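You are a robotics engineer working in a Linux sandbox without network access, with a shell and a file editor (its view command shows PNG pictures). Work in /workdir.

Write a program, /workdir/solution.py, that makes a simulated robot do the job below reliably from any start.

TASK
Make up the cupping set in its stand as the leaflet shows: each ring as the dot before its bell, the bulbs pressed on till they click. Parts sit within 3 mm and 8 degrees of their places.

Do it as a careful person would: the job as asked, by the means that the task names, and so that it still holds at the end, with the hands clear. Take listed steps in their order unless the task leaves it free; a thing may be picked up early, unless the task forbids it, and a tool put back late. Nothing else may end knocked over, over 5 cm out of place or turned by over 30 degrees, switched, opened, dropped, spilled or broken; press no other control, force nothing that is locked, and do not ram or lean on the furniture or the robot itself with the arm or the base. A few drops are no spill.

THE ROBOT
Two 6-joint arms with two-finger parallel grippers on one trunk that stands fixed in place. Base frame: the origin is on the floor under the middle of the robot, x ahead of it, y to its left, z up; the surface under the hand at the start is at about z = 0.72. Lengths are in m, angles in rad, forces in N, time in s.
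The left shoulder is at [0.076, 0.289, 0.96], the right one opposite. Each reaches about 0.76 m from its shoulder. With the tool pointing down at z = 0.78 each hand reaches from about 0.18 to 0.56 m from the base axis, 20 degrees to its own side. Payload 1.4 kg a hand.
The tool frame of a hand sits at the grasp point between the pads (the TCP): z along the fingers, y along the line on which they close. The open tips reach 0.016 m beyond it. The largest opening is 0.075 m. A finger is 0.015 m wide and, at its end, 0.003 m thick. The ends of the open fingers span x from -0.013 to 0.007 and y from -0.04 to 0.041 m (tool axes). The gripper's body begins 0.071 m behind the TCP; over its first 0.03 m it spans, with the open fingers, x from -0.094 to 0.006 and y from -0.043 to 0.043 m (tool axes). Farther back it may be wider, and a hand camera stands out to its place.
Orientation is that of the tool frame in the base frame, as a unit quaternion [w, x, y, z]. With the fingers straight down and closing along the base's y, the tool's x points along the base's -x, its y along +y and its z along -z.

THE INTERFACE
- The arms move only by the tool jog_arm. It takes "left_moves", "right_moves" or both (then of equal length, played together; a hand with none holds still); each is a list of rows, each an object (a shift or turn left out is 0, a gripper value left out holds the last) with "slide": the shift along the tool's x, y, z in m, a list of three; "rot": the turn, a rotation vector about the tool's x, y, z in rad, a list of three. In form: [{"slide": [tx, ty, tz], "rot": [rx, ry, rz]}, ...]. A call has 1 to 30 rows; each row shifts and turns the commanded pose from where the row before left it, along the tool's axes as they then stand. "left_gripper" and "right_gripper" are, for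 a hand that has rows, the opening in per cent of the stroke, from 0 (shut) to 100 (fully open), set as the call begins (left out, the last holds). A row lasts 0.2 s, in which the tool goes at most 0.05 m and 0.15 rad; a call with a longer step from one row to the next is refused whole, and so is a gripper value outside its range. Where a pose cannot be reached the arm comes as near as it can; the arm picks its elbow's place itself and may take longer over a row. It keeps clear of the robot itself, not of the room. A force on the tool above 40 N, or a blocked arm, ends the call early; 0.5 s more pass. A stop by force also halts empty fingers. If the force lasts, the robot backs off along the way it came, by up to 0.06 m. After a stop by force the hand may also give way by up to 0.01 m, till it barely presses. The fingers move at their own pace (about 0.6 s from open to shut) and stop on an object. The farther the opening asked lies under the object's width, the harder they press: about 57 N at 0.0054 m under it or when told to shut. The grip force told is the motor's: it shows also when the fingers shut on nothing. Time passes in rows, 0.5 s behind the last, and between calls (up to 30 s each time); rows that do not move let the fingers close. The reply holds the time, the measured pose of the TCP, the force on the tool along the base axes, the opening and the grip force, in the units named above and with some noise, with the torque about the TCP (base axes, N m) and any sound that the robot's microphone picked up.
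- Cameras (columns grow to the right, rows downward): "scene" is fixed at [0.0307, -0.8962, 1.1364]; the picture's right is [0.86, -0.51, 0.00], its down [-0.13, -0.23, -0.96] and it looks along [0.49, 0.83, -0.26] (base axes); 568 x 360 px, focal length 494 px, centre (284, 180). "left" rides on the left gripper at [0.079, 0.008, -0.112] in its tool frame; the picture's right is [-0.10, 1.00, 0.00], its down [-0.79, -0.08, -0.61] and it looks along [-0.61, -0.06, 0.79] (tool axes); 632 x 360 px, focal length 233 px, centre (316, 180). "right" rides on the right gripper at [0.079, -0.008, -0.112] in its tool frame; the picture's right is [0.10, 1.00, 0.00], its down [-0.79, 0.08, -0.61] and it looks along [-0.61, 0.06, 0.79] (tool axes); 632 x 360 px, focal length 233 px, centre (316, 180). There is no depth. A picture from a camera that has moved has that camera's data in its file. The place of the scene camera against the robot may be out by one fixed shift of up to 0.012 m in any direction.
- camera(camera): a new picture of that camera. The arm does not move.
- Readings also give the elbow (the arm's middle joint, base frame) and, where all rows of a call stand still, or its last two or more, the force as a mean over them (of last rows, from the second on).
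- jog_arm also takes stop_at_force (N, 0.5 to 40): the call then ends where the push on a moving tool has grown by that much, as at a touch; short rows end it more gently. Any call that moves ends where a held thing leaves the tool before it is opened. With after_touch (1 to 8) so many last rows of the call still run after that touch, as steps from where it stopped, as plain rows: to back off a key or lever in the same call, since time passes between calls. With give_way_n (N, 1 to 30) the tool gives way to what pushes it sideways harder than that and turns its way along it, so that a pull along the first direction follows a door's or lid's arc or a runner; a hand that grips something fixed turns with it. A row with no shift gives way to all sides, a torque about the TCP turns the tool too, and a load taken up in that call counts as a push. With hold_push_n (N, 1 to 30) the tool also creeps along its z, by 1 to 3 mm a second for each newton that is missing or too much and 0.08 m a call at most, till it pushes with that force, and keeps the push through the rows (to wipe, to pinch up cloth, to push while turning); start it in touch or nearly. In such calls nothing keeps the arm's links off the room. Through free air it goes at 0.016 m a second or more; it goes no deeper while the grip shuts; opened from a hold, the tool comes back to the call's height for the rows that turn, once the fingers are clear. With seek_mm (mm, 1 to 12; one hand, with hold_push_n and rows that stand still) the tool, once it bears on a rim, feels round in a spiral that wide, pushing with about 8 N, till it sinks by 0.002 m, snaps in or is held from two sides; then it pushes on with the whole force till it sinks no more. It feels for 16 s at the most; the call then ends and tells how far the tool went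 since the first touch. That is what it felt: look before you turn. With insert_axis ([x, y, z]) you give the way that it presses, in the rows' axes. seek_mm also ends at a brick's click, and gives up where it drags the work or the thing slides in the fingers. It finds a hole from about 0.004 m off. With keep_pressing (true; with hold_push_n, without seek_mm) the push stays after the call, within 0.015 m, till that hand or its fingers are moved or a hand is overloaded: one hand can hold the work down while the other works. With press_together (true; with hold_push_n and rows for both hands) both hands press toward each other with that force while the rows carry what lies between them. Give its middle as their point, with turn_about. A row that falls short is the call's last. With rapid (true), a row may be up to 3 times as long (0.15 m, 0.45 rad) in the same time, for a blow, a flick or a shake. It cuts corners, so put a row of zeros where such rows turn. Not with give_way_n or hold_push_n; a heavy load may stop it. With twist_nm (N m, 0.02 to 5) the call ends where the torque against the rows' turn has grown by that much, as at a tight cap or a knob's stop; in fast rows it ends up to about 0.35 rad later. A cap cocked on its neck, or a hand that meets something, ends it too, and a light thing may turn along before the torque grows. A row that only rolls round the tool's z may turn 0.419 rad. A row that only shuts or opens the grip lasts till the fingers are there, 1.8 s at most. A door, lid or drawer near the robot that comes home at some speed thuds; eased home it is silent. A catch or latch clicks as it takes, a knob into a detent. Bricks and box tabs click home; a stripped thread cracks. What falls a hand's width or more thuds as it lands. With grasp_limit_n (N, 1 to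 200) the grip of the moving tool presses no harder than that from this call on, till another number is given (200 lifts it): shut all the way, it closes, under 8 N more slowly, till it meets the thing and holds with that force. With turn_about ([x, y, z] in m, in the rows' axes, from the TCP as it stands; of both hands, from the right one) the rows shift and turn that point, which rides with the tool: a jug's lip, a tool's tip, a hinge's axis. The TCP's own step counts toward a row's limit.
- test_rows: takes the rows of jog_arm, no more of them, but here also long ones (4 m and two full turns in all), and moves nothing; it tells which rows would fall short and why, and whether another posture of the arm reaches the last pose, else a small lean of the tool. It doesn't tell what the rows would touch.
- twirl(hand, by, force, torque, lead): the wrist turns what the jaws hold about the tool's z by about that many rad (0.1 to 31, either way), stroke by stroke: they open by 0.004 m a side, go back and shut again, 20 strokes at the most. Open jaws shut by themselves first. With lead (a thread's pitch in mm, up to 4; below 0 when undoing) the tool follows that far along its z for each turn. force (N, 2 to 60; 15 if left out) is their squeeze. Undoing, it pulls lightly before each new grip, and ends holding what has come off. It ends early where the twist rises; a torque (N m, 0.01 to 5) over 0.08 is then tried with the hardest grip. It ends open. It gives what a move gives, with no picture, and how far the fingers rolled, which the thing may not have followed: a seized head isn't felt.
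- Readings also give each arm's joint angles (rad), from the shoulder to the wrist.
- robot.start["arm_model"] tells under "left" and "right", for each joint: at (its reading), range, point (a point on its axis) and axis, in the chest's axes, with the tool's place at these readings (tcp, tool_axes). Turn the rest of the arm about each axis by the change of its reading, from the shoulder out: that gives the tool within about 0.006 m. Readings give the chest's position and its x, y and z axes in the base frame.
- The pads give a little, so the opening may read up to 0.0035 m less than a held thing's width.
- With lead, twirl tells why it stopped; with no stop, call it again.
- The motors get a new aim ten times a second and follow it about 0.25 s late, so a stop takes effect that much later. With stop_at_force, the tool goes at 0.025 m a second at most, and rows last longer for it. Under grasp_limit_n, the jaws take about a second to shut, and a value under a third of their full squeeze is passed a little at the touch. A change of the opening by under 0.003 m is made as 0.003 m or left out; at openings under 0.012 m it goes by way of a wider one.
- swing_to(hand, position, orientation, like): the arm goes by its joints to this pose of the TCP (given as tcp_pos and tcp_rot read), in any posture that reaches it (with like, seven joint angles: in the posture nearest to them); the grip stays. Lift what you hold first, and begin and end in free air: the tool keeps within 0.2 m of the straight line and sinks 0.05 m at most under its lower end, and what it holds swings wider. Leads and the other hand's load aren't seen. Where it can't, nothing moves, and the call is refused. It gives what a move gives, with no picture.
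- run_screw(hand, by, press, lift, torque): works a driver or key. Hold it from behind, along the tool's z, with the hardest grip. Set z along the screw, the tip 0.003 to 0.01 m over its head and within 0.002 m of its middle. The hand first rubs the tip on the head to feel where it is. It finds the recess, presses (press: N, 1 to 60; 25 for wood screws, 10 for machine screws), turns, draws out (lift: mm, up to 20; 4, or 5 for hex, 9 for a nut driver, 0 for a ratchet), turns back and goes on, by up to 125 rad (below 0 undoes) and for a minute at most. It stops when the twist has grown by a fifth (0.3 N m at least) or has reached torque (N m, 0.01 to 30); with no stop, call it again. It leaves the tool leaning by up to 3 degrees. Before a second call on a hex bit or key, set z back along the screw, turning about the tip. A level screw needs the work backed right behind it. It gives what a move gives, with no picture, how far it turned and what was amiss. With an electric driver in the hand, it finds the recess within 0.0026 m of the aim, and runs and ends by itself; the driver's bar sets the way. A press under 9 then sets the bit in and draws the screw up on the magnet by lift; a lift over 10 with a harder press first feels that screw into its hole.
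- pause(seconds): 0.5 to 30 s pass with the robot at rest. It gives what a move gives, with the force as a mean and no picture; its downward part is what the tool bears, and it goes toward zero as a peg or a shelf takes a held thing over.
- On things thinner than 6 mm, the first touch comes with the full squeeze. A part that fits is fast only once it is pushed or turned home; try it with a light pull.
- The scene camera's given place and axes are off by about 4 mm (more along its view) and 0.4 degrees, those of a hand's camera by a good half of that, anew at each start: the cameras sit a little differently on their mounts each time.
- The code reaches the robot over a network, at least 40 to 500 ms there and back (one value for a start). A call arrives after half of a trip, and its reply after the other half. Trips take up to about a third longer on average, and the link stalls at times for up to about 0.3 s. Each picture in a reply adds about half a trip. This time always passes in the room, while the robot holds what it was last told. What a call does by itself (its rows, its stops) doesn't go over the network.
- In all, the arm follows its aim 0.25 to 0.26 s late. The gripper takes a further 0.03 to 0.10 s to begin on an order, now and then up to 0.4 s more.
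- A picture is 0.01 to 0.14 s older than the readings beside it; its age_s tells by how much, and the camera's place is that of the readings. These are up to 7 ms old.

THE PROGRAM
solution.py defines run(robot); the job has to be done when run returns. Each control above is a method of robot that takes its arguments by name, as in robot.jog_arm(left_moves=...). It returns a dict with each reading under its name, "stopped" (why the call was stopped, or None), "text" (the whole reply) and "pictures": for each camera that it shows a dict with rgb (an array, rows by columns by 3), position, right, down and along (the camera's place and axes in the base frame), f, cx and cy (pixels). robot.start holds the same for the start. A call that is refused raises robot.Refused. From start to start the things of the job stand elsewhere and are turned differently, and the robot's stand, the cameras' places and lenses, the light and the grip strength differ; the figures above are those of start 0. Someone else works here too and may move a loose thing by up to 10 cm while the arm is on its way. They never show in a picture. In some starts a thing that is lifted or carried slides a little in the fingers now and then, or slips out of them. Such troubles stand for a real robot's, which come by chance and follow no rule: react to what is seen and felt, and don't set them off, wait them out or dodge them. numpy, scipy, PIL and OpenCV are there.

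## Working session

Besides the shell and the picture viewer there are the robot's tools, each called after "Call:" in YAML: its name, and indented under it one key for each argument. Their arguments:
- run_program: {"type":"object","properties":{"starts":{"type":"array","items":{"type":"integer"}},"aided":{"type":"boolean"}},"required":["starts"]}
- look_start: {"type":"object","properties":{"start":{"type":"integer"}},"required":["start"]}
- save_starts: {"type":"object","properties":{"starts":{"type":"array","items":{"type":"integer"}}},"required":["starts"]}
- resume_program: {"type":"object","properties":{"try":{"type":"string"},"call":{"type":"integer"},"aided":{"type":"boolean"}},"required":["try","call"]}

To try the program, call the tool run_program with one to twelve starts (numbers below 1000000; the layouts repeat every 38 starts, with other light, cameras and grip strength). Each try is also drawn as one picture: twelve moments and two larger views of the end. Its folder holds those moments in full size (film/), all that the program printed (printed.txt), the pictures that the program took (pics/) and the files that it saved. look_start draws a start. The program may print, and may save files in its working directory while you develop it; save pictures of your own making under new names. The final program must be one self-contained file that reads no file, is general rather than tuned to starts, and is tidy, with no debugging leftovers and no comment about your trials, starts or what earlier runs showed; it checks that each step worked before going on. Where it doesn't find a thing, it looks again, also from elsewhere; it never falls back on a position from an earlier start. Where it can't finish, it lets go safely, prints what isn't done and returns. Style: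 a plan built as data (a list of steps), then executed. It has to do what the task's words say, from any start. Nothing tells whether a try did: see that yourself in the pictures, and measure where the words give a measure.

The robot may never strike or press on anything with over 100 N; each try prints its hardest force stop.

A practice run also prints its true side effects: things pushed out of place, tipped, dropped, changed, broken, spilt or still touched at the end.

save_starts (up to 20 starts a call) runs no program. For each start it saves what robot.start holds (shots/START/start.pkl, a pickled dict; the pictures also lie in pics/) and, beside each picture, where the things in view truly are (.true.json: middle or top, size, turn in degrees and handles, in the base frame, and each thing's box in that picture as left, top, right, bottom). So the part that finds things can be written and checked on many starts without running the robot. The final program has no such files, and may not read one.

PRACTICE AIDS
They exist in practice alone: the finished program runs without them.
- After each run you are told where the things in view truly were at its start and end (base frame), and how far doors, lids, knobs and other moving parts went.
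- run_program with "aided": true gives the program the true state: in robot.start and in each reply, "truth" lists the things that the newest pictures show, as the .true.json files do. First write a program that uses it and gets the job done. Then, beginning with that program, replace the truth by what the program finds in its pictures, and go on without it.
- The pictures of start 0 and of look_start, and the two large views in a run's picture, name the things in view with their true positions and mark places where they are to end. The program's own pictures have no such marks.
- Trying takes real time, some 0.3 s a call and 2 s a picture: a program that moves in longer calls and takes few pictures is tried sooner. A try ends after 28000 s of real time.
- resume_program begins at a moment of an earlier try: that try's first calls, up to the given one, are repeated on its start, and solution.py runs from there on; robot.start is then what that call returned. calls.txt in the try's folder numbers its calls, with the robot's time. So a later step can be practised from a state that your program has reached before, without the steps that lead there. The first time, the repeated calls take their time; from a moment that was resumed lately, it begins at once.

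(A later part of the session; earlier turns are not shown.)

```bash
cd /workdir && ls && wc -l src/*.py
```

```text
__pycache__
ba.py
build.py
c1.py
c2.py
c3.py
c4.py
c5.py
c6.py
c7.py
dbg.py
dev.py
e19.py
e20.py
e22.py
e24.py
e27.py
e30.py
e31.py
e32.py
e33.py
e40.py
e41.py
e42.py
ed.py
exp.py
final.py
final_029.py
final_031.py
final_033.py
fing.py
g1.py
g2.py
g3.py
g4.py
g5.py
g6.py
g7.py
h1.py
h10.py
h11.py
h12.py
h13.py
h13b.py
h2.py
h3.py
h4.py
h5.py
h6.py
h7.py
h8.py
h9.py
k1.py
k2.py
kin.py
kin0.py
l1.py
l2.py
l3.py
lay.py
lint.py
lw.py
main.py
mont.py
p0.py
p1.py
p2.py
pics
plot.py
pm.py
r1.py
r2.py
r3.py
replay.py
rp.py
runs
s1.py
s2.py
s3.py
s4.py
shots
sim.py
solution.py
solution_wrapper.py
src
src_013
src_020
src_021
src_023
src_025
src_026
src_028
src_030
src_031
src_032
src_033
start0
sv.py
t1.py
t10.py
t11.py
t12.py
t13.py
t14.py
t15.py
t16.py
t17.py
t17b.py
t18.py
t2.py
t3.py
t4.py
t5.py
t6.py
t7.py
t8.py
t9.py
tmp
tr.py
trk0.py
up.py
v.py
w1.py
y1.py
y10.py
y11.py
y12.py
y13.py
y14.py
y15.py
y16.py
y17.py
y18.py
y19.py
y2.py
y3.py
y4.py
y5.py
y6.py
y7.py
y7b.py
y8.py
y9.py
z1.py
z2.py
z3.py
z4.py
z5.py
z6.py
z7.py
   155 src/a_geom.py
   226 src/b_pic.py
    97 src/c_parts.py
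   356 src/c_sight.py
   135 src/d_hand.py
   282 src/e_arm.py
   279 src/f_plan.py
   469 src/g_job.py
   142 src/h_steps.py
  2141 total
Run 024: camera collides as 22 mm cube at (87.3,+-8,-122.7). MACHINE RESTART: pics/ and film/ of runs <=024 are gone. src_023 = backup
build.py also writes final.py (stripped; cp to solution.py for real tries)
Run 025 (2,4,13,16,24,35,18,31): 7 done; 16: tiny bell dropped, rolled behind dish (53,443). s1.py RUNNO = compact summary
Context 8: fixes (SURE threshold + 3rd survey, lower drift, refit prior/margin, grazing) done; src_025 backup; r1.py RUN.. = refit replay
Run 026 (16,1,3,7,20,23,5,17) aided: 8/8 done
Run 027 = e27.py (bulb lowering variants A/B/C; lying tiny carried 11x)
027 result: force-directed push (B) 19/22 vs position overdrive 5/22; lifting a jammed bulb once pulled the tiny bell out; lying tiny slipped out 2 of 19 carries (cause unknown)
Added: force push in lower, TOO_DEEP, vacant-place guesses, threaded rings, far-moved stand search (r3.py). Run 028 = 44,46,48,49,50,52,53,57,59,63,64,65
Run 028: 12/12 done aided. Context 9: review final.py, then unaided tries. src_028 backup
Run 029 = first unaided run of final.py (final_029.py): 66,67,68,70,71,72,74,75,80,89,92,98
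Run 029 result: 11/12; 67 crashed (arccos NaN in reach); 80, 92 force stops 45/44 N, 92 'small bell can't be found' x6 (recovered)
pm.py RUN from to = montage of the pictures by call number (unaided runs)
rp.py: replay(run, keep) calibrates views of an unaided run from its pictures
Context 9 fixes: arccos clip, burnt-out white + unclip (t7/t8.py); TODO camera room in grasp/put, blocked settle, exception net
Found: wrist side motor (link 4, outward) unmodelled -> leaned on placed bulbs in 89, 92. Add to room via tool pose with q5=q6=0
Done in src: wrist_balls/room_at, camera r17, grasp room re-check, TROUBLE. Next: p1.py all layouts, aided run 030 (80,92,67,89..), then unaided
p1 OK on all 38. Run 030 aided = 92,80,67,89,83,99,62,73
Run 030: 8/8 aided. src_030 backup. Context 10: check 89 'can't be reached', then unaided >=100
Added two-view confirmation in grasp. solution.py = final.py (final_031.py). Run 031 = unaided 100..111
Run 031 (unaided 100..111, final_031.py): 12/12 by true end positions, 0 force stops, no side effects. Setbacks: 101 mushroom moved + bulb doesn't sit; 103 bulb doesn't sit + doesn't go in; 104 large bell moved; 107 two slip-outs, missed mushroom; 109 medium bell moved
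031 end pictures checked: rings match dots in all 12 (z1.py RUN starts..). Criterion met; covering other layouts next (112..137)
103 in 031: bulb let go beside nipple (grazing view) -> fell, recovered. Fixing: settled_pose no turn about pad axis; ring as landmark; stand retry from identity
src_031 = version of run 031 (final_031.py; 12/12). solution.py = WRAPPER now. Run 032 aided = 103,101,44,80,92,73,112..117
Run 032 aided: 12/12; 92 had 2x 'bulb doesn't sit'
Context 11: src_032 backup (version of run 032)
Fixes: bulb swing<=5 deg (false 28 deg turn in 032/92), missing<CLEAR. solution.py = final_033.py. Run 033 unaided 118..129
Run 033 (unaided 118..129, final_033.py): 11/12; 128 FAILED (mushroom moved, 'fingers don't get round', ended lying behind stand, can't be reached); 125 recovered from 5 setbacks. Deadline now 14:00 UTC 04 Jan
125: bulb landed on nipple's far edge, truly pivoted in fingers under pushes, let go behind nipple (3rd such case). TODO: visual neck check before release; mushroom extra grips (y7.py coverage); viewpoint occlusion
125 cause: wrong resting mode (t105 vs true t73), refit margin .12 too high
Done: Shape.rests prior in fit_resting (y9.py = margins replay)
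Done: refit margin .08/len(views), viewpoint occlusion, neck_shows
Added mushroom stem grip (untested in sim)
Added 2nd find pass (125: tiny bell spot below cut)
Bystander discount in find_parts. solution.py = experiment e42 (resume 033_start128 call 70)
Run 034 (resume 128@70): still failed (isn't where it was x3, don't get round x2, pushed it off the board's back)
```

```bash
cd /workdir && cat src/h_steps.py
```

```text
# ---------------------------------------------------------------- the plan

RING_HEIGHT, BULB_HEIGHT = .040, .0505  # over the bell's foot
MOST_MOVES, MOST_SETBACKS = 70, 12
TROUBLE = Setback, ValueError  # a fit that breaks down raises the latter


@dataclass(eq=False)
class Step:
    """Put a part of this shape in this place, or press it home there. A stage's steps may be taken in any order."""
    stage: int
    action: str
    name: str
    shape: Shape
    place: Place

    def part(self, world):
        return next((part for part in world.parts if part.place is self.place), None)

    def done(self, world):
        part = self.part(world)
        return part is not None and (part.clicked or self.action == "put")


def ring_order(views):
    """For each seat, the ring that has the colour of its dot."""
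    scores = np.zeros((4, 4))
    for view, (i, y), (k, ring) in itertools.product(views, enumerate(SEAT_Y), enumerate(RINGS)):
        pixels = view.project(carry(view.stand, (DOT_X, y, STAND_Z) + .002 * circle(6)))
        scores[i, k] += np.mean(view.sample(evidence(view, ring.look), pixels) * view.open_at(pixels))
    return [RINGS[k] for k in linear_sum_assignment(-scores)[1]]


def make_plan(rings):
    def in_hole(x, y, depth):
        return Place(pose(p=(x, y, STAND_Z - depth)), depth, hole=True)

    def on_bell(bell, y, height):
        return Place(pose(p=(SEAT_X, y, STAND_Z - SEAT_DEPTH + height)), bell.height - height)

    plan = [Step(1, "put", "the oil bottle in its hole", BOTTLE, in_hole(*BOTTLE_HOLE[:2], .016)),
            Step(2, "put", "the mushroom in its hole", MUSHROOM, in_hole(*MUSHROOM_HOLE[:2], .015))]
    for bell, ring, y in zip(BELLS, rings, SEAT_Y):
        top = on_bell(bell, y, BULB_HEIGHT)
        plan += [Step(3, "put", f"the {bell.name} in its seat", bell, in_hole(SEAT_X, y, SEAT_DEPTH)),
                 Step(4, "put", f"the {ring.name} on the {bell.name}", ring, on_bell(bell, y, RING_HEIGHT)),
                 Step(5, "put", f"a bulb on the {bell.name}", BULB, top),
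                 Step(6, "press", f"the bulb on the {bell.name} till it clicks", BULB, top)]
    return sorted(plan, key=lambda step: step.stage)


def early_move(world, arms, steps):
    """A move to make first, if a part behind the stand will be hard to get at once others stand in their holes."""
    pairs = [(part, step.place) for step in steps if step.place.hole
             for part in world.but().parts if part.shape is step.shape and not part.place]
    for part, place in pairs:
        if part.shape is not steps[0].shape and part.middle()[0] > STAND[0]:
            ahead = [BOTTLE] if part.shape is MUSHROOM else [BOTTLE, MUSHROOM] + BELLS
            others = [(p, at) for p, at in pairs if p is not part and p.shape in ahead]
            later = world.but(*[p for p, _ in others])
            later.parts += [Part(p.shape, world.where(at), at) for p, at in others]
            then = transfers(later, arms, part, [place])[0].cost
            if then > AWKWARD:
                first, cost = detour(world, later, arms, part, place)
                if cost < then - .5:
                    return first
    return None


def putting_move(world, arms, steps):
    """The move that does the easiest of these steps, or makes it easier."""
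    parts = [p for p in world.but().parts if not p.place and any(p.shape is step.shape for step in steps)]
    options, costs = {}, np.full((len(parts), len(steps)), 1000.0)
    for i, part in enumerate(parts):
        fitting = [k for k, step in enumerate(steps) if step.shape is part.shape]
        for k, transfer in zip(fitting, transfers(world, arms, part, [steps[k].place for k in fitting])):
            options[i, k], costs[i, k] = transfer, min(transfer.cost, 20)
    pairs = [pair for pair in zip(*linear_sum_assignment(costs)) if pair in options]
    if not pairs:
        raise Setback(f"the {steps[0].shape.name} can't be found")
    pair = min(pairs, key=lambda pair: costs[pair])
    return options[pair] if costs[pair] < AWKWARD else easier_move(world, arms, options[pair])


def next_move(worker, left):
    """What to do next about the steps that are left, and how."""
    world, arms = worker.world, worker.arms
    steps = [step for step in left if step.stage == left[0].stage]
    if steps[0].action == "press":
        moves = [pressing_move(world, arms, step.part(world)) for step in steps]
        action, transfer = worker.press, min(moves, key=lambda t: t.cost + 2 * (t.arm is not worker.arm))
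    else:
        early = early_move(world, arms, left) if steps[0].stage < 3 else None
        action, transfer = worker.move, early or putting_move(world, arms, steps)
    if not np.isfinite(transfer.cost):
        raise Setback(f"the {transfer.part.shape.name} can't be reached")
    return action, transfer


def execute(worker, plan):
    """Works through the plan. After a setback the hand is freed and everything is looked at anew."""
    world, setbacks, upset = worker.world, 0, False
    for _ in range(MOST_MOVES):
        transfer = None
        try:
            if upset:
                worker.free_hand()
                vacant = [Part(s.shape, world.where(s.place)) for s in plan if s.action == "put" and not s.done(world)]
                worker.check_stand(worker.take_stock(vacant))
                upset = False
            left = [step for step in plan if not step.done(world)]
            if not left:
                worker.check_stand(worker.survey([(SEAT_X, .03)]))
                return
            action, transfer = next_move(worker, left)
            action(transfer)
        except TROUBLE as setback:
            note("SETBACK", str(setback))
            print("setback:", setback)
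            if transfer:
                world.mishaps.append((transfer.arm, transfer.leave if worker.held else transfer.take))
            setbacks, upset = setbacks + 1, True
            if setbacks > MOST_SETBACKS:
                break
    if upset:
        worker.free_hand()


def run(robot):
    worker, plan = Worker(robot), []
    try:
        plan = make_plan(ring_order(worker.first_look()))
        execute(worker, plan)
    except TROUBLE as setback:
        print("can't go on:", setback)
    with contextlib.suppress(Setback):
        worker.park()
    for step in plan:
        if not step.done(worker.world):
            print("not done:", step.action, step.name)
    if not plan:
        print("not done: any part of the cupping set")
```

```bash
cd /workdir && cat src/g_job.py
```

```text
# ---------------------------------------------------------------- looking, taking and putting

# Ever wider searches: the points that the left hand looks at, the ground that is searched, and the spare spots.
SURVEYS = ((((-.04, .03), (-.21, .09), (-.16, .27), (.02, .24), (.11, .17), (.11, .04)), (-.33, .17, -.42, .345), 2),
           (((-.28, .04), (-.28, .22), (-.12, .13), (-.04, .32), (.08, .30), (.06, .09)), (-.38, .18, -.42, .42), 3),
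           (((-.3, .38), (-.22, .5), (-.12, .42), (-.02, .55), (.08, .42), (.1, .52)), (-.38, .2, -.62, .62), 6))
ABOVE_ALL = .87
# Shifts towards the camera's side and across its view, by which a place is felt for.
TRIES = np.array([(0, 0), (0, 0), (0, 1), (0, -1), (-1, 0), (1, 0), (0, 0), (-2, 0), (2, 0), (0, 0), (1, 1), (1, -1)])
PRESSING_SQUEEZE = 45
SEATED, TOO_DEEP = .0035, .005  # how far over and under its place a part may seem to bear
SNUG = .0115  # the last of the way onto a bell, on which a ring or bulb fits closely


def note(*words):
    pass


def nearest_spin(P, hold, tool):
    """The pose of the fingers on a part at P, in this hold, that is turned least from `tool`."""
    tools = P @ pose(turn(2, np.arange(0, 360, .25) * DEG)) @ hold
    return tools[np.argmax(np.einsum("nij,ij->n", tools[:, :3, :3], tool[:3, :3]))]


class Worker:
    def __init__(self, robot):
        self.world = World([Part(shape) for shape in [BOTTLE, MUSHROOM] + BELLS + RINGS + [BULB] * len(BELLS)])
        self.arms = [Arm(robot, side) for side in SIDES]
        self.arm = self.arms[1]  # the one at work; the other is parked
        self.held = self.hold = self.in_hand = None
        self.origin = None  # the place from which the held part was taken
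        self.glimpses = []  # the last looks at it: the opening, the way down in the tool frame, and marks on it
        self.wary = True  # whether any part that isn't in its place is a reason to look at all of them again

    # -- getting about

    def go(self, q, **options):
        arm = self.arm
        if np.isnan(q).any():
            raise Setback("a pose is out of reach")
        points, radii = hand_balls(max(arm.width, options.get("opening", 0)))
        if self.held:
            own, own_radii = self.held.shape.balls()
            points, radii = np.vstack([points, carry(self.in_hand, own)]), np.r_[radii, own_radii]
        path = joint_path([arm.q, q]) if arm.base is None else route(self.world.but(self.held), arm, q, (points, radii))
        arm.travel(path, rest=1, **options)

    def park(self):
        self.go(backward(tool_pose((.22, .11 * SIDES[self.arm.side], .01), 0, .15)))

    def use(self, arm):
        if arm is not self.arm:
            self.park()
            self.arm = arm

    def lift(self, height):
        self.arm.lead = np.zeros(6)
        q = raised(self.arm, self.arm.q, self.arm.tool()[2, 3] + height)
        self.arm.jog([forward(q)], step=.012, rest=1)

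    # -- looking

    def look(self, touching=False):
        arm, world = self.arm, self.world
        view = arm.picture(world.stand)
        if arm.base is None and not arm.find_stand(view):
            return None
        if self.held:
            self.held.pose = arm.tool() @ self.in_hand
        hidden = view.hidden.copy()
        for part in world.but().parts:
            for skin in part.shape.skins:
                view.paint(hidden, carry(part.pose, skin), 4)
        seen = arm.locate(view, hidden, touching)
        for part in world.parts:
            if part.place:
                part.pose = view.stand @ inv(world.stand) @ part.pose
        jump, world.stand = norm(difference(view.stand, world.stand) * np.repeat([1, .1], 3)), view.stand
        white = board_colour(view)
        if white is not None:
            arm.white = white if arm.white is None else .8 * arm.white + .2 * white
        sort_colours(view, arm.white if arm.white is not None else USUAL_BOARD)
        if self.held and self.held.shape is BULB:
            self.go_by_ring(view)
        note("look", view, seen, touching)
        if jump > .02:
            raise Setback("the stand has been moved")
        return view

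    def go_by_ring(self, view):
        """Close over a bell, its ring tells better than the stand where the held bulb is."""
        self.held.pose = self.arm.tool() @ self.in_hand
        information = np.diag(np.array([.001, .001, .002, .005, .005, .005]) ** -2)
        for part in self.world.parts:
            if part.place and part.shape.bore and norm(part.middle() - self.held.pose[:3, 3]) < .036:
                sights = [masked(view, part, self.world.parts)]
                P, _, fitting, _ = fit_part(part.shape, part.pose, sights, information, (.005, .004, .003, .002, .0015))
                note("  ring", (part.pose - P)[:3, 3] * 1000, fitting)
                if fitting > 12:
                    self.arm.correct((part.pose - P)[:3, 3])
                    view.camera = self.arm.camera()

    def look_at(self, point, views=(), lowest=0.0, opening=0.0):
        """A picture of a point, unlike the given ones; none if the arm at work can't get a view of it."""
        q = viewpoint(self.world, self.arm, point, [view.camera[:3, 3] for view in views], lowest)
        if q is None:
            return []
        self.go(q, opening=opening)
        return [self.look()]

    def get_bearings(self):
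        """Finds the stand with the arm at work, from one of several places."""
        s = SIDES[self.arm.side]
        for x, y, heading, tilt in ((.32, -.2, -.2, .4), (.3, -.22, -.5, .45), (.36, -.15, -.1, .5), (.3, -.1, -.3, .3)):
            self.go(backward(tool_pose((x, y * s, .01), heading * s, tilt)), opening=0)
            view = self.look()
            if view:
                return view
        raise Setback("the stand can't be seen")

    def survey(self, points):
        """Pictures of these points and of their mirror images, each by the hand on its side."""
        views = []
        for arm in sorted(self.arms, key=lambda a: a is not self.arm):
            self.use(arm)
            fingers, first = [], arm.base is None
            if first:
                views.append(self.get_bearings())
            for k, (x, y) in enumerate(points):
                point = np.array([x, y * SIDES[arm.side], BOARD_Z])
                new = self.look_at(point, views[-1:], ABOVE_ALL, FULL_OPENING if first and k < 3 else 0)
                views += new
                fingers += [(view, arm.width) for view in new if arm.width > .07]
            if first and fingers:
                arm.hand_eye = fit_fingers(fingers, MOUNTS[arm.side])
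        return views

    def take_stock(self, guesses=()):
        """Finds all loose parts anew, also where the guesses have them. Returns the pictures."""
        placed = [part for part in self.world.parts if part.place]
        loose_parts = [part for part in self.world.parts if not part.place]
        views, guesses = [], list(guesses)
        for points, box, spare in SURVEYS:
            views += self.survey(points)
            guesses += [Part(part.shape, part.pose) for part in loose_parts if part.pose is not None]
            for part in loose_parts:
                part.pose = None
            find_parts(loose_parts, placed, views, guesses, box, spare, SURE)
            lost = [part for part in loose_parts if part.pose is None]
            find_parts(lost, self.world.but().parts, views, (), box, 5 * spare, SURE + .1)
            note("stock", loose_parts)
            if all(part.pose is not None for part in loose_parts):
                break
        return views

    def first_look(self):
        """Parks one arm to make room for the other, and takes stock."""
        for _ in range(2):
            with contextlib.suppress(Setback):
                self.use(self.arms[0])
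                return self.take_stock()
        raise Setback("the stand and its parts can't be made out")

    def check_loose_parts(self, view):
        """Makes sure that the loose parts which the view should show plainly are still there."""
        shifts = level_grid((-.004, .005, -.004, .005), .002).reshape(-1, 3)
        for part in self.world.but().parts:
            if self.wary and not part.place and norm(part.middle() - view.camera[:3, 3]) < .33:
                values, shares = contrasts(part.shape, view, part.pose, shifts, masked(view, part, self.world.parts)[1])
                if shares.min() > .6 and (values / shares).max() < CLEAR:
                    self.wary = False
                    raise Setback(f"the {part.shape.name} has been moved")

    def refit(self, part, views, search=False):
        """Follows a loose part in new pictures, of which the last counts most. With `search`, it may have rolled."""
        sights = [masked(view, part, self.world.parts) for view in views]
        if not search and clarity(part.shape, part.pose, sights[-1:])[1] < .2:
            return
        for view in views[:-1]:
            view.blur = .002
        P, score = fit_resting(part.shape, part.pose, sights, .004 if search else .0015)
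        for start in likeliest_poses(part.shape, part.middle(), views) if search else ():
            other, other_score = fit_resting(part.shape, start, sights)
            if other_score > score + .08 / len(views):
                P, score = other, other_score
        clear, share = clarity(part.shape, P, sights[-1:])
        note("refit", part, P, score * 100, 100, (clear, share))
        if share > .3 and min(score, 2 * clear) < CLEAR:
            raise Setback(f"the {part.shape.name} isn't where it was")
        part.pose = P

    def look_in_hand(self):
        """Sees how the part sits between the fingers, in which it may have slid or turned."""
        arm, part = self.arm, self.held
        view = self.look()
        self.check_grip()
        tool, sight = arm.tool(), masked(view, part, self.world.parts)
        P = tool @ self.in_hand
        self.glimpses = [glimpse for glimpse in self.glimpses[-3:] if abs(glimpse[0] - arm.width) < .003]
        if self.glimpses:
            ways = np.array([-UP, tool[:3, :3] @ self.glimpses[-1][1], tool[:3, 2]])
            marks, pivot = np.vstack([glimpse[2] for glimpse in self.glimpses]), carry(P, self.hold.grip[None])[0]
            P = slipped_pose(part.shape, P, marks, *sight, pivot, tool[:3, 1], ways)
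        part.pose = settled_pose(part.shape, P, sight, tool, self.hold.grip, arm.width)
        self.glimpses.append((arm.width, -tool[2, :3], marks_on(part.shape, part.pose, *sight)))
        self.in_hand = inv(tool) @ part.pose
        note("held", part, part.pose, 0, 0, clarity(part.shape, part.pose, [sight]))

    def check_grip(self):
        part = self.held
        if self.hold.width - self.arm.width > part.shape.give + .004:
            self.held = None
            raise Setback(f"the {part.shape.name} has left the fingers")

    def astray(self, part, views):
        """Where a part seems to be, if the views show that it doesn't sit in its place; else None."""
        P, depth = part.pose, part.place.depth
        sights = [masked(view, part, self.world.parts) for view in views]
        starts = [P, shifted(P, UP * depth / 2), shifted(P, UP * depth)]
        starts += [moved(starts[1], P[:3, 3], np.r_[0, 0, 0, 12 * DEG * axis]) for axis in circle(4)]
        fits = []
        for k, start in enumerate(starts):
            found, _, fitting, in_sight = fit_part(part.shape, start, sights, loose(.003, .08), (.004, .003, .002, .0015))
            fits.append((match(part.shape, found, sights, fitting, in_sight) - .06 * (k > 0), found))
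        score, found = max(fits, key=lambda fit: fit[0])
        clear, share = clarity(part.shape, found, sights)
        note("placed", part, found, score * 100, fits[0][0] * 100, (clear, share))
        missing = max(score, clear) < CLEAR
        askew = norm(Part(part.shape, found).middle() - part.middle()) > .004 or found[2, 2] < np.cos(10 * DEG)
        fast = any(other.clicked and norm((other.pose - P)[:2, 3]) < .01 for other in self.world.parts)
        return found if share > .4 and (missing or askew and not fast) else None

    def check_placed(self, part, views):
        """Makes sure that a part sits in its place. In doubt it is looked at from other sides."""
        if not views or self.astray(part, views) is None:
            return
        for _ in range(2):
            views = views + self.look_at(part.middle(), views, opening=FULL_OPENING)
        found = self.astray(part, views)
        if found is not None:
            part.pose, part.place, part.clicked = found, None, False
            raise Setback(f"the {part.shape.name} doesn't sit in its place")

    def check_stand(self, views):
        for part in self.world.parts:
            if part.place:
                self.check_placed(part, best_views(views, part.middle(), 4))

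    # -- taking

    def grasp(self, transfer, squeeze):
        """Shuts the fingers on the part. Returns False instead if it lies otherwise than was planned for."""
        arm, part, hold, tool = transfer.arm, transfer.part, transfer.hold, transfer.take
        planned, opening = Part(part.shape, part.pose), opening_for(self.world.but(part), tool, hold.width)

        def room(tool):
            return self.world.but(part).room_at(arm, arm.joints_for(tool), hand_balls(opening))

        def as_planned():
            return norm(part.middle() - planned.middle()) < .006 and angle_between(part.pose[:3, 2], planned.pose[:3, 2]) < .25

        enough = min(room(tool), .009) - .003
        self.use(arm)
        views = self.look_at(part.middle(), opening=FULL_OPENING)
        if views and part.place:
            self.check_placed(part, views)
        elif views:
            self.check_loose_parts(views[0])
            self.refit(part, views, search=True)
            if not as_planned():  # one view may deceive
                views += self.look_at(part.middle(), views, opening=FULL_OPENING)
                part.pose = planned.pose
                self.refit(part, views, search=True)
        tool = nearest_spin(part.pose, hold.tool, tool)
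        if not (as_planned() and room(tool) > enough):
            return False
        self.go(raised(arm, arm.joints_for(tool), tool[2, 3] + .06), opening=min(opening + .01, FULL_OPENING))
        for heights in ((LIFT,), (.02, .004)):
            for height in heights:
                arm.edge_to(shifted(tool, UP * height), step=.012, opening=opening)
            views.append(self.look())
            if not part.place:
                self.refit(part, views)
            following = nearest_spin(part.pose, hold.tool, tool)
            tool = following if room(following) > enough else pose(tool[:3, :3], following[:3, 3])
        arm.settle(tool, .0012, .0015)
        note("at", arm.miss(tool) * 1000)
        if norm(arm.miss(tool)) > .004:
            raise Setback(f"the fingers don't get round the {part.shape.name}")
        arm.jog([], opening=0, rest=5, grasp_limit_n=squeeze)
        note("shut", arm.width, hold.width, arm.reply[arm.side + "_grip_force"], inv(arm.tool()) @ part.pose)
        if not -.002 < hold.width - arm.width < part.shape.give:
            raise Setback(f"the fingers missed the {part.shape.name}")
        return True

    def take(self, transfer):
        part = transfer.part
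        if not self.grasp(transfer, part.shape.squeeze):
            return False
        self.held, self.hold, self.in_hand = part, transfer.hold, inv(self.arm.tool()) @ part.pose
        self.origin, self.glimpses = Place(part.pose), []
        self.look_in_hand()
        self.lift(LIFT)
        self.look_in_hand()
        return True

    def release(self, part, width):
        self.arm.jog([], opening=opening_for(self.world.but(part), self.arm.tool(), width), rest=3)
        self.held = None
        self.lift(LIFT)

    # -- putting

    def height_over(self, goal):
        return -self.arm.miss(goal(0), self.in_hand[:3, 3])[2]

    def push(self, tool, force, step=.002):
        """Leads the fingers towards a pose, and has the held part's foot push with this force."""
        arm = self.arm
        arm.jog([arm.led(arm.leaning(arm.aim_for(tool), force, self.in_hand[:3, 3]))], step=step, rest=1)
        self.look(touching=True)

    def hover(self, tool):
        """Brings the held part to where `tool(0)` has it, as exactly as may be."""
        self.arm.edge_to(tool(.006), step=.005)
        self.look_in_hand()
        self.arm.edge_to(tool(.002), step=.005)
        self.arm.settle(tool(0), .0008, .003, self.in_hand[:3, 3], 3)

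    def lower(self, goal, height):
        """Lowers the held part from over this height till it bears on something. Returns its drift before it touched."""
        self.hover(lambda rise: goal(height + .004 + rise))
        self.arm.edge_to(goal(height - .001), 0, step=.002, rest=1)
        drift = np.clip(self.arm.miss(goal(0), self.in_hand[:3, 3]), -.002, .002) * (-1, -1, 0)
        self.push(goal(self.height_over(goal)), -1.5 * UP)
        for _ in range(5):
            before = self.height_over(goal)
            self.push(goal(before), -3 * UP)
            if not -TOO_DEEP < self.height_over(goal) < before - .001:
                break
        return drift

    def slide_in(self, goal, depth):
        """Lands the tipped part just beyond its hole, draws it back till its low edge catches, and rights it."""
        def leaning(height, beyond):
            return tipped(goal(height), carry(goal(height), self.in_hand[None, :3, 3])[0], beyond)

        radius = self.held.shape.profile[0, 1]
        self.hover(lambda rise: leaning(depth + radius * TIP + .003 + rise, BEYOND))
        back = towards_camera(self.arm.tool()) * (2.4 if radius > .01 else 1.7)
        self.arm.edge_to(leaning(depth - .001, BEYOND), 0, step=.002)
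        self.push(leaning(depth - .001, BEYOND), -.8 * UP)
        note("  landed", self.arm.miss(goal(depth), self.in_hand[:3, 3]) * 1000)
        self.push(leaning(depth - .002, 0), back - 1.2 * UP)
        note("  drawn", self.arm.miss(goal(depth), self.in_hand[:3, 3]) * 1000)
        self.push(goal(self.height_over(goal) - .001), back / 2 - 2 * UP, .003)
        for _ in range(4):
            before = self.height_over(goal)
            self.push(goal(before), -5 * UP, .004)
            note("  pushed", self.arm.miss(goal(0), self.in_hand[:3, 3]) * 1000)
            if not .002 < self.height_over(goal) < min(before - .001, depth - .003):
                break

    def put(self, place, leave):
        """Brings the held part to a place, feels its way in, and lets go of it there."""
        arm, part = self.arm, self.held
        shift, drifts, arm.clicked = np.zeros(3), [np.zeros(3)], False

        def goal(height):
            return shifted(nearest_spin(self.world.where(place), inv(self.in_hand), leave), UP * height + shift)

        self.go(raised(arm, arm.joints_for(leave), leave[2, 3] + place.depth + .03), step=.035)
        self.look_in_hand()
        arm.edge_to(goal(place.depth + .016), step=.008)
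        if place.depth > SNUG and not place.hole:
            arm.settle(goal(place.depth + .004), .001, .003, self.in_hand[:3, 3], 4)
        stuck = min(place.depth, SNUG)
        for back, across in TRIES[:5] * .002 if place.hole else TRIES * .001:
            way = towards_camera(arm.tool())
            shift = back * way + across * np.cross(UP, way) - np.mean(drifts, 0) * .7
            if place.hole:
                self.slide_in(goal, place.depth)
            else:
                drifts.append(self.lower(goal, stuck))
                note("  drift", drifts[-1] * 1000)
            stuck = self.height_over(goal)
            note("  bears", arm.miss(goal(0), self.in_hand[:3, 3]) * 1000)
            arm.edge_to(goal(stuck), 0, step=.006)
            if stuck < -TOO_DEEP and place.depth and not arm.clicked:
                raise Setback(f"there is nothing under the {part.shape.name}")
            if stuck < SEATED + .001 * (part.shape is BULB) or arm.clicked or not place.depth:
                break
            stuck = place.depth if place.hole else min(stuck, place.depth)
            arm.edge_to(goal(stuck + .012), 0, step=.005)
        else:
            raise Setback(f"the {part.shape.name} doesn't go in")
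        if part.shape is BULB and place.depth and not (arm.clicked or neck_shows(self.look(touching=True), part.pose)):
            raise Setback("the bulb has gone down behind its bell")
        part.place, part.pose = place if place.depth else None, self.world.where(place)
        part.clicked = arm.clicked and part.shape is BULB
        self.release(part, self.hold.width)
        view = self.look()
        self.lift(.025)
        if part.place:
            self.check_placed(part, [view])
        self.wary = True

    def move(self, transfer):
        note("=====", transfer)
        if self.take(transfer):
            self.put(transfer.place, transfer.leave)

    def press(self, transfer):
        """Takes hold of a part in its place and presses it down, ever harder, till it clicks."""
        note("=====", transfer)
        arm, part = transfer.arm, transfer.part
        arm.clicked = False
        if not self.grasp(transfer, PRESSING_SQUEEZE):
            return
        q, foot = arm.q, in_frame(arm.tool(), part.pose[:3, 3])
        try:
            for force in range(8, HARDEST_PUSH + 1, 3):
                command = arm.led(arm.leaning(q, -force * UP, foot))
                if arm.clicked or norm(command[:3, 3] - forward(q)[:3, 3]) > MOST_GIVE:
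                    break
                arm.jog([command], step=.005, rest=1)
                note("  press", force, (arm.tool_at(arm.q) - arm.tool_at(q))[:3, 3] * 1000, np.array(arm.reply[arm.side + "_contact_force"]), arm.width)
            arm.jog([arm.led(q)], step=.008, rest=1)
        finally:
            part.clicked = arm.clicked
        self.release(part, transfer.hold.width)
        view = self.look()
        self.lift(.025)
        self.check_placed(part, [view])
        if not part.clicked:
            raise Setback(f"the {part.shape.name} doesn't click")

    # -- after a setback

    def set_down(self):
        """Puts the held part on the ground: upright if may be, else as it is held or where it came from."""
        part, world = self.held, self.world.but(self.held)
        hold = Hold(inv(self.in_hand), self.hold.grip, self.hold.width)
        places = [(0, place) for place in free_places(world, part.shape, np.eye(3), part.middle(), 8)]
        places += [(3, place) for place in free_places(world, part.shape, part.pose[:3, :3], part.middle(), 4)]
        options = []
        for dislike, place in places + [(1, self.origin)]:
            (leave,), (cost,) = reach(world, self.arm, place, [hold])
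            options.append((cost + dislike, place, leave))
        cost, place, leave = min(options, key=lambda option: option[0])
        if not np.isfinite(cost):
            raise Setback(f"there is no place for the {part.shape.name}")
        self.put(place, leave)

    def free_hand(self):
        """Sets down what the hand still holds, and lifts the open hand clear."""
        for _ in range(3):
            with contextlib.suppress(Setback):
                if self.held:
                    self.arm.jog([], rest=5)
                    self.check_grip()
                    self.lift(.04)
                    self.look_in_hand()
                    self.set_down()
        if self.held:
            points = carry(self.arm.tool() @ self.in_hand, self.held.shape.skin)
            with contextlib.suppress(Setback):
                self.lift(-(points[:, 2] - ground(points, self.world.stand)).min())
        self.release(self.held, max(self.arm.width, .036))
```

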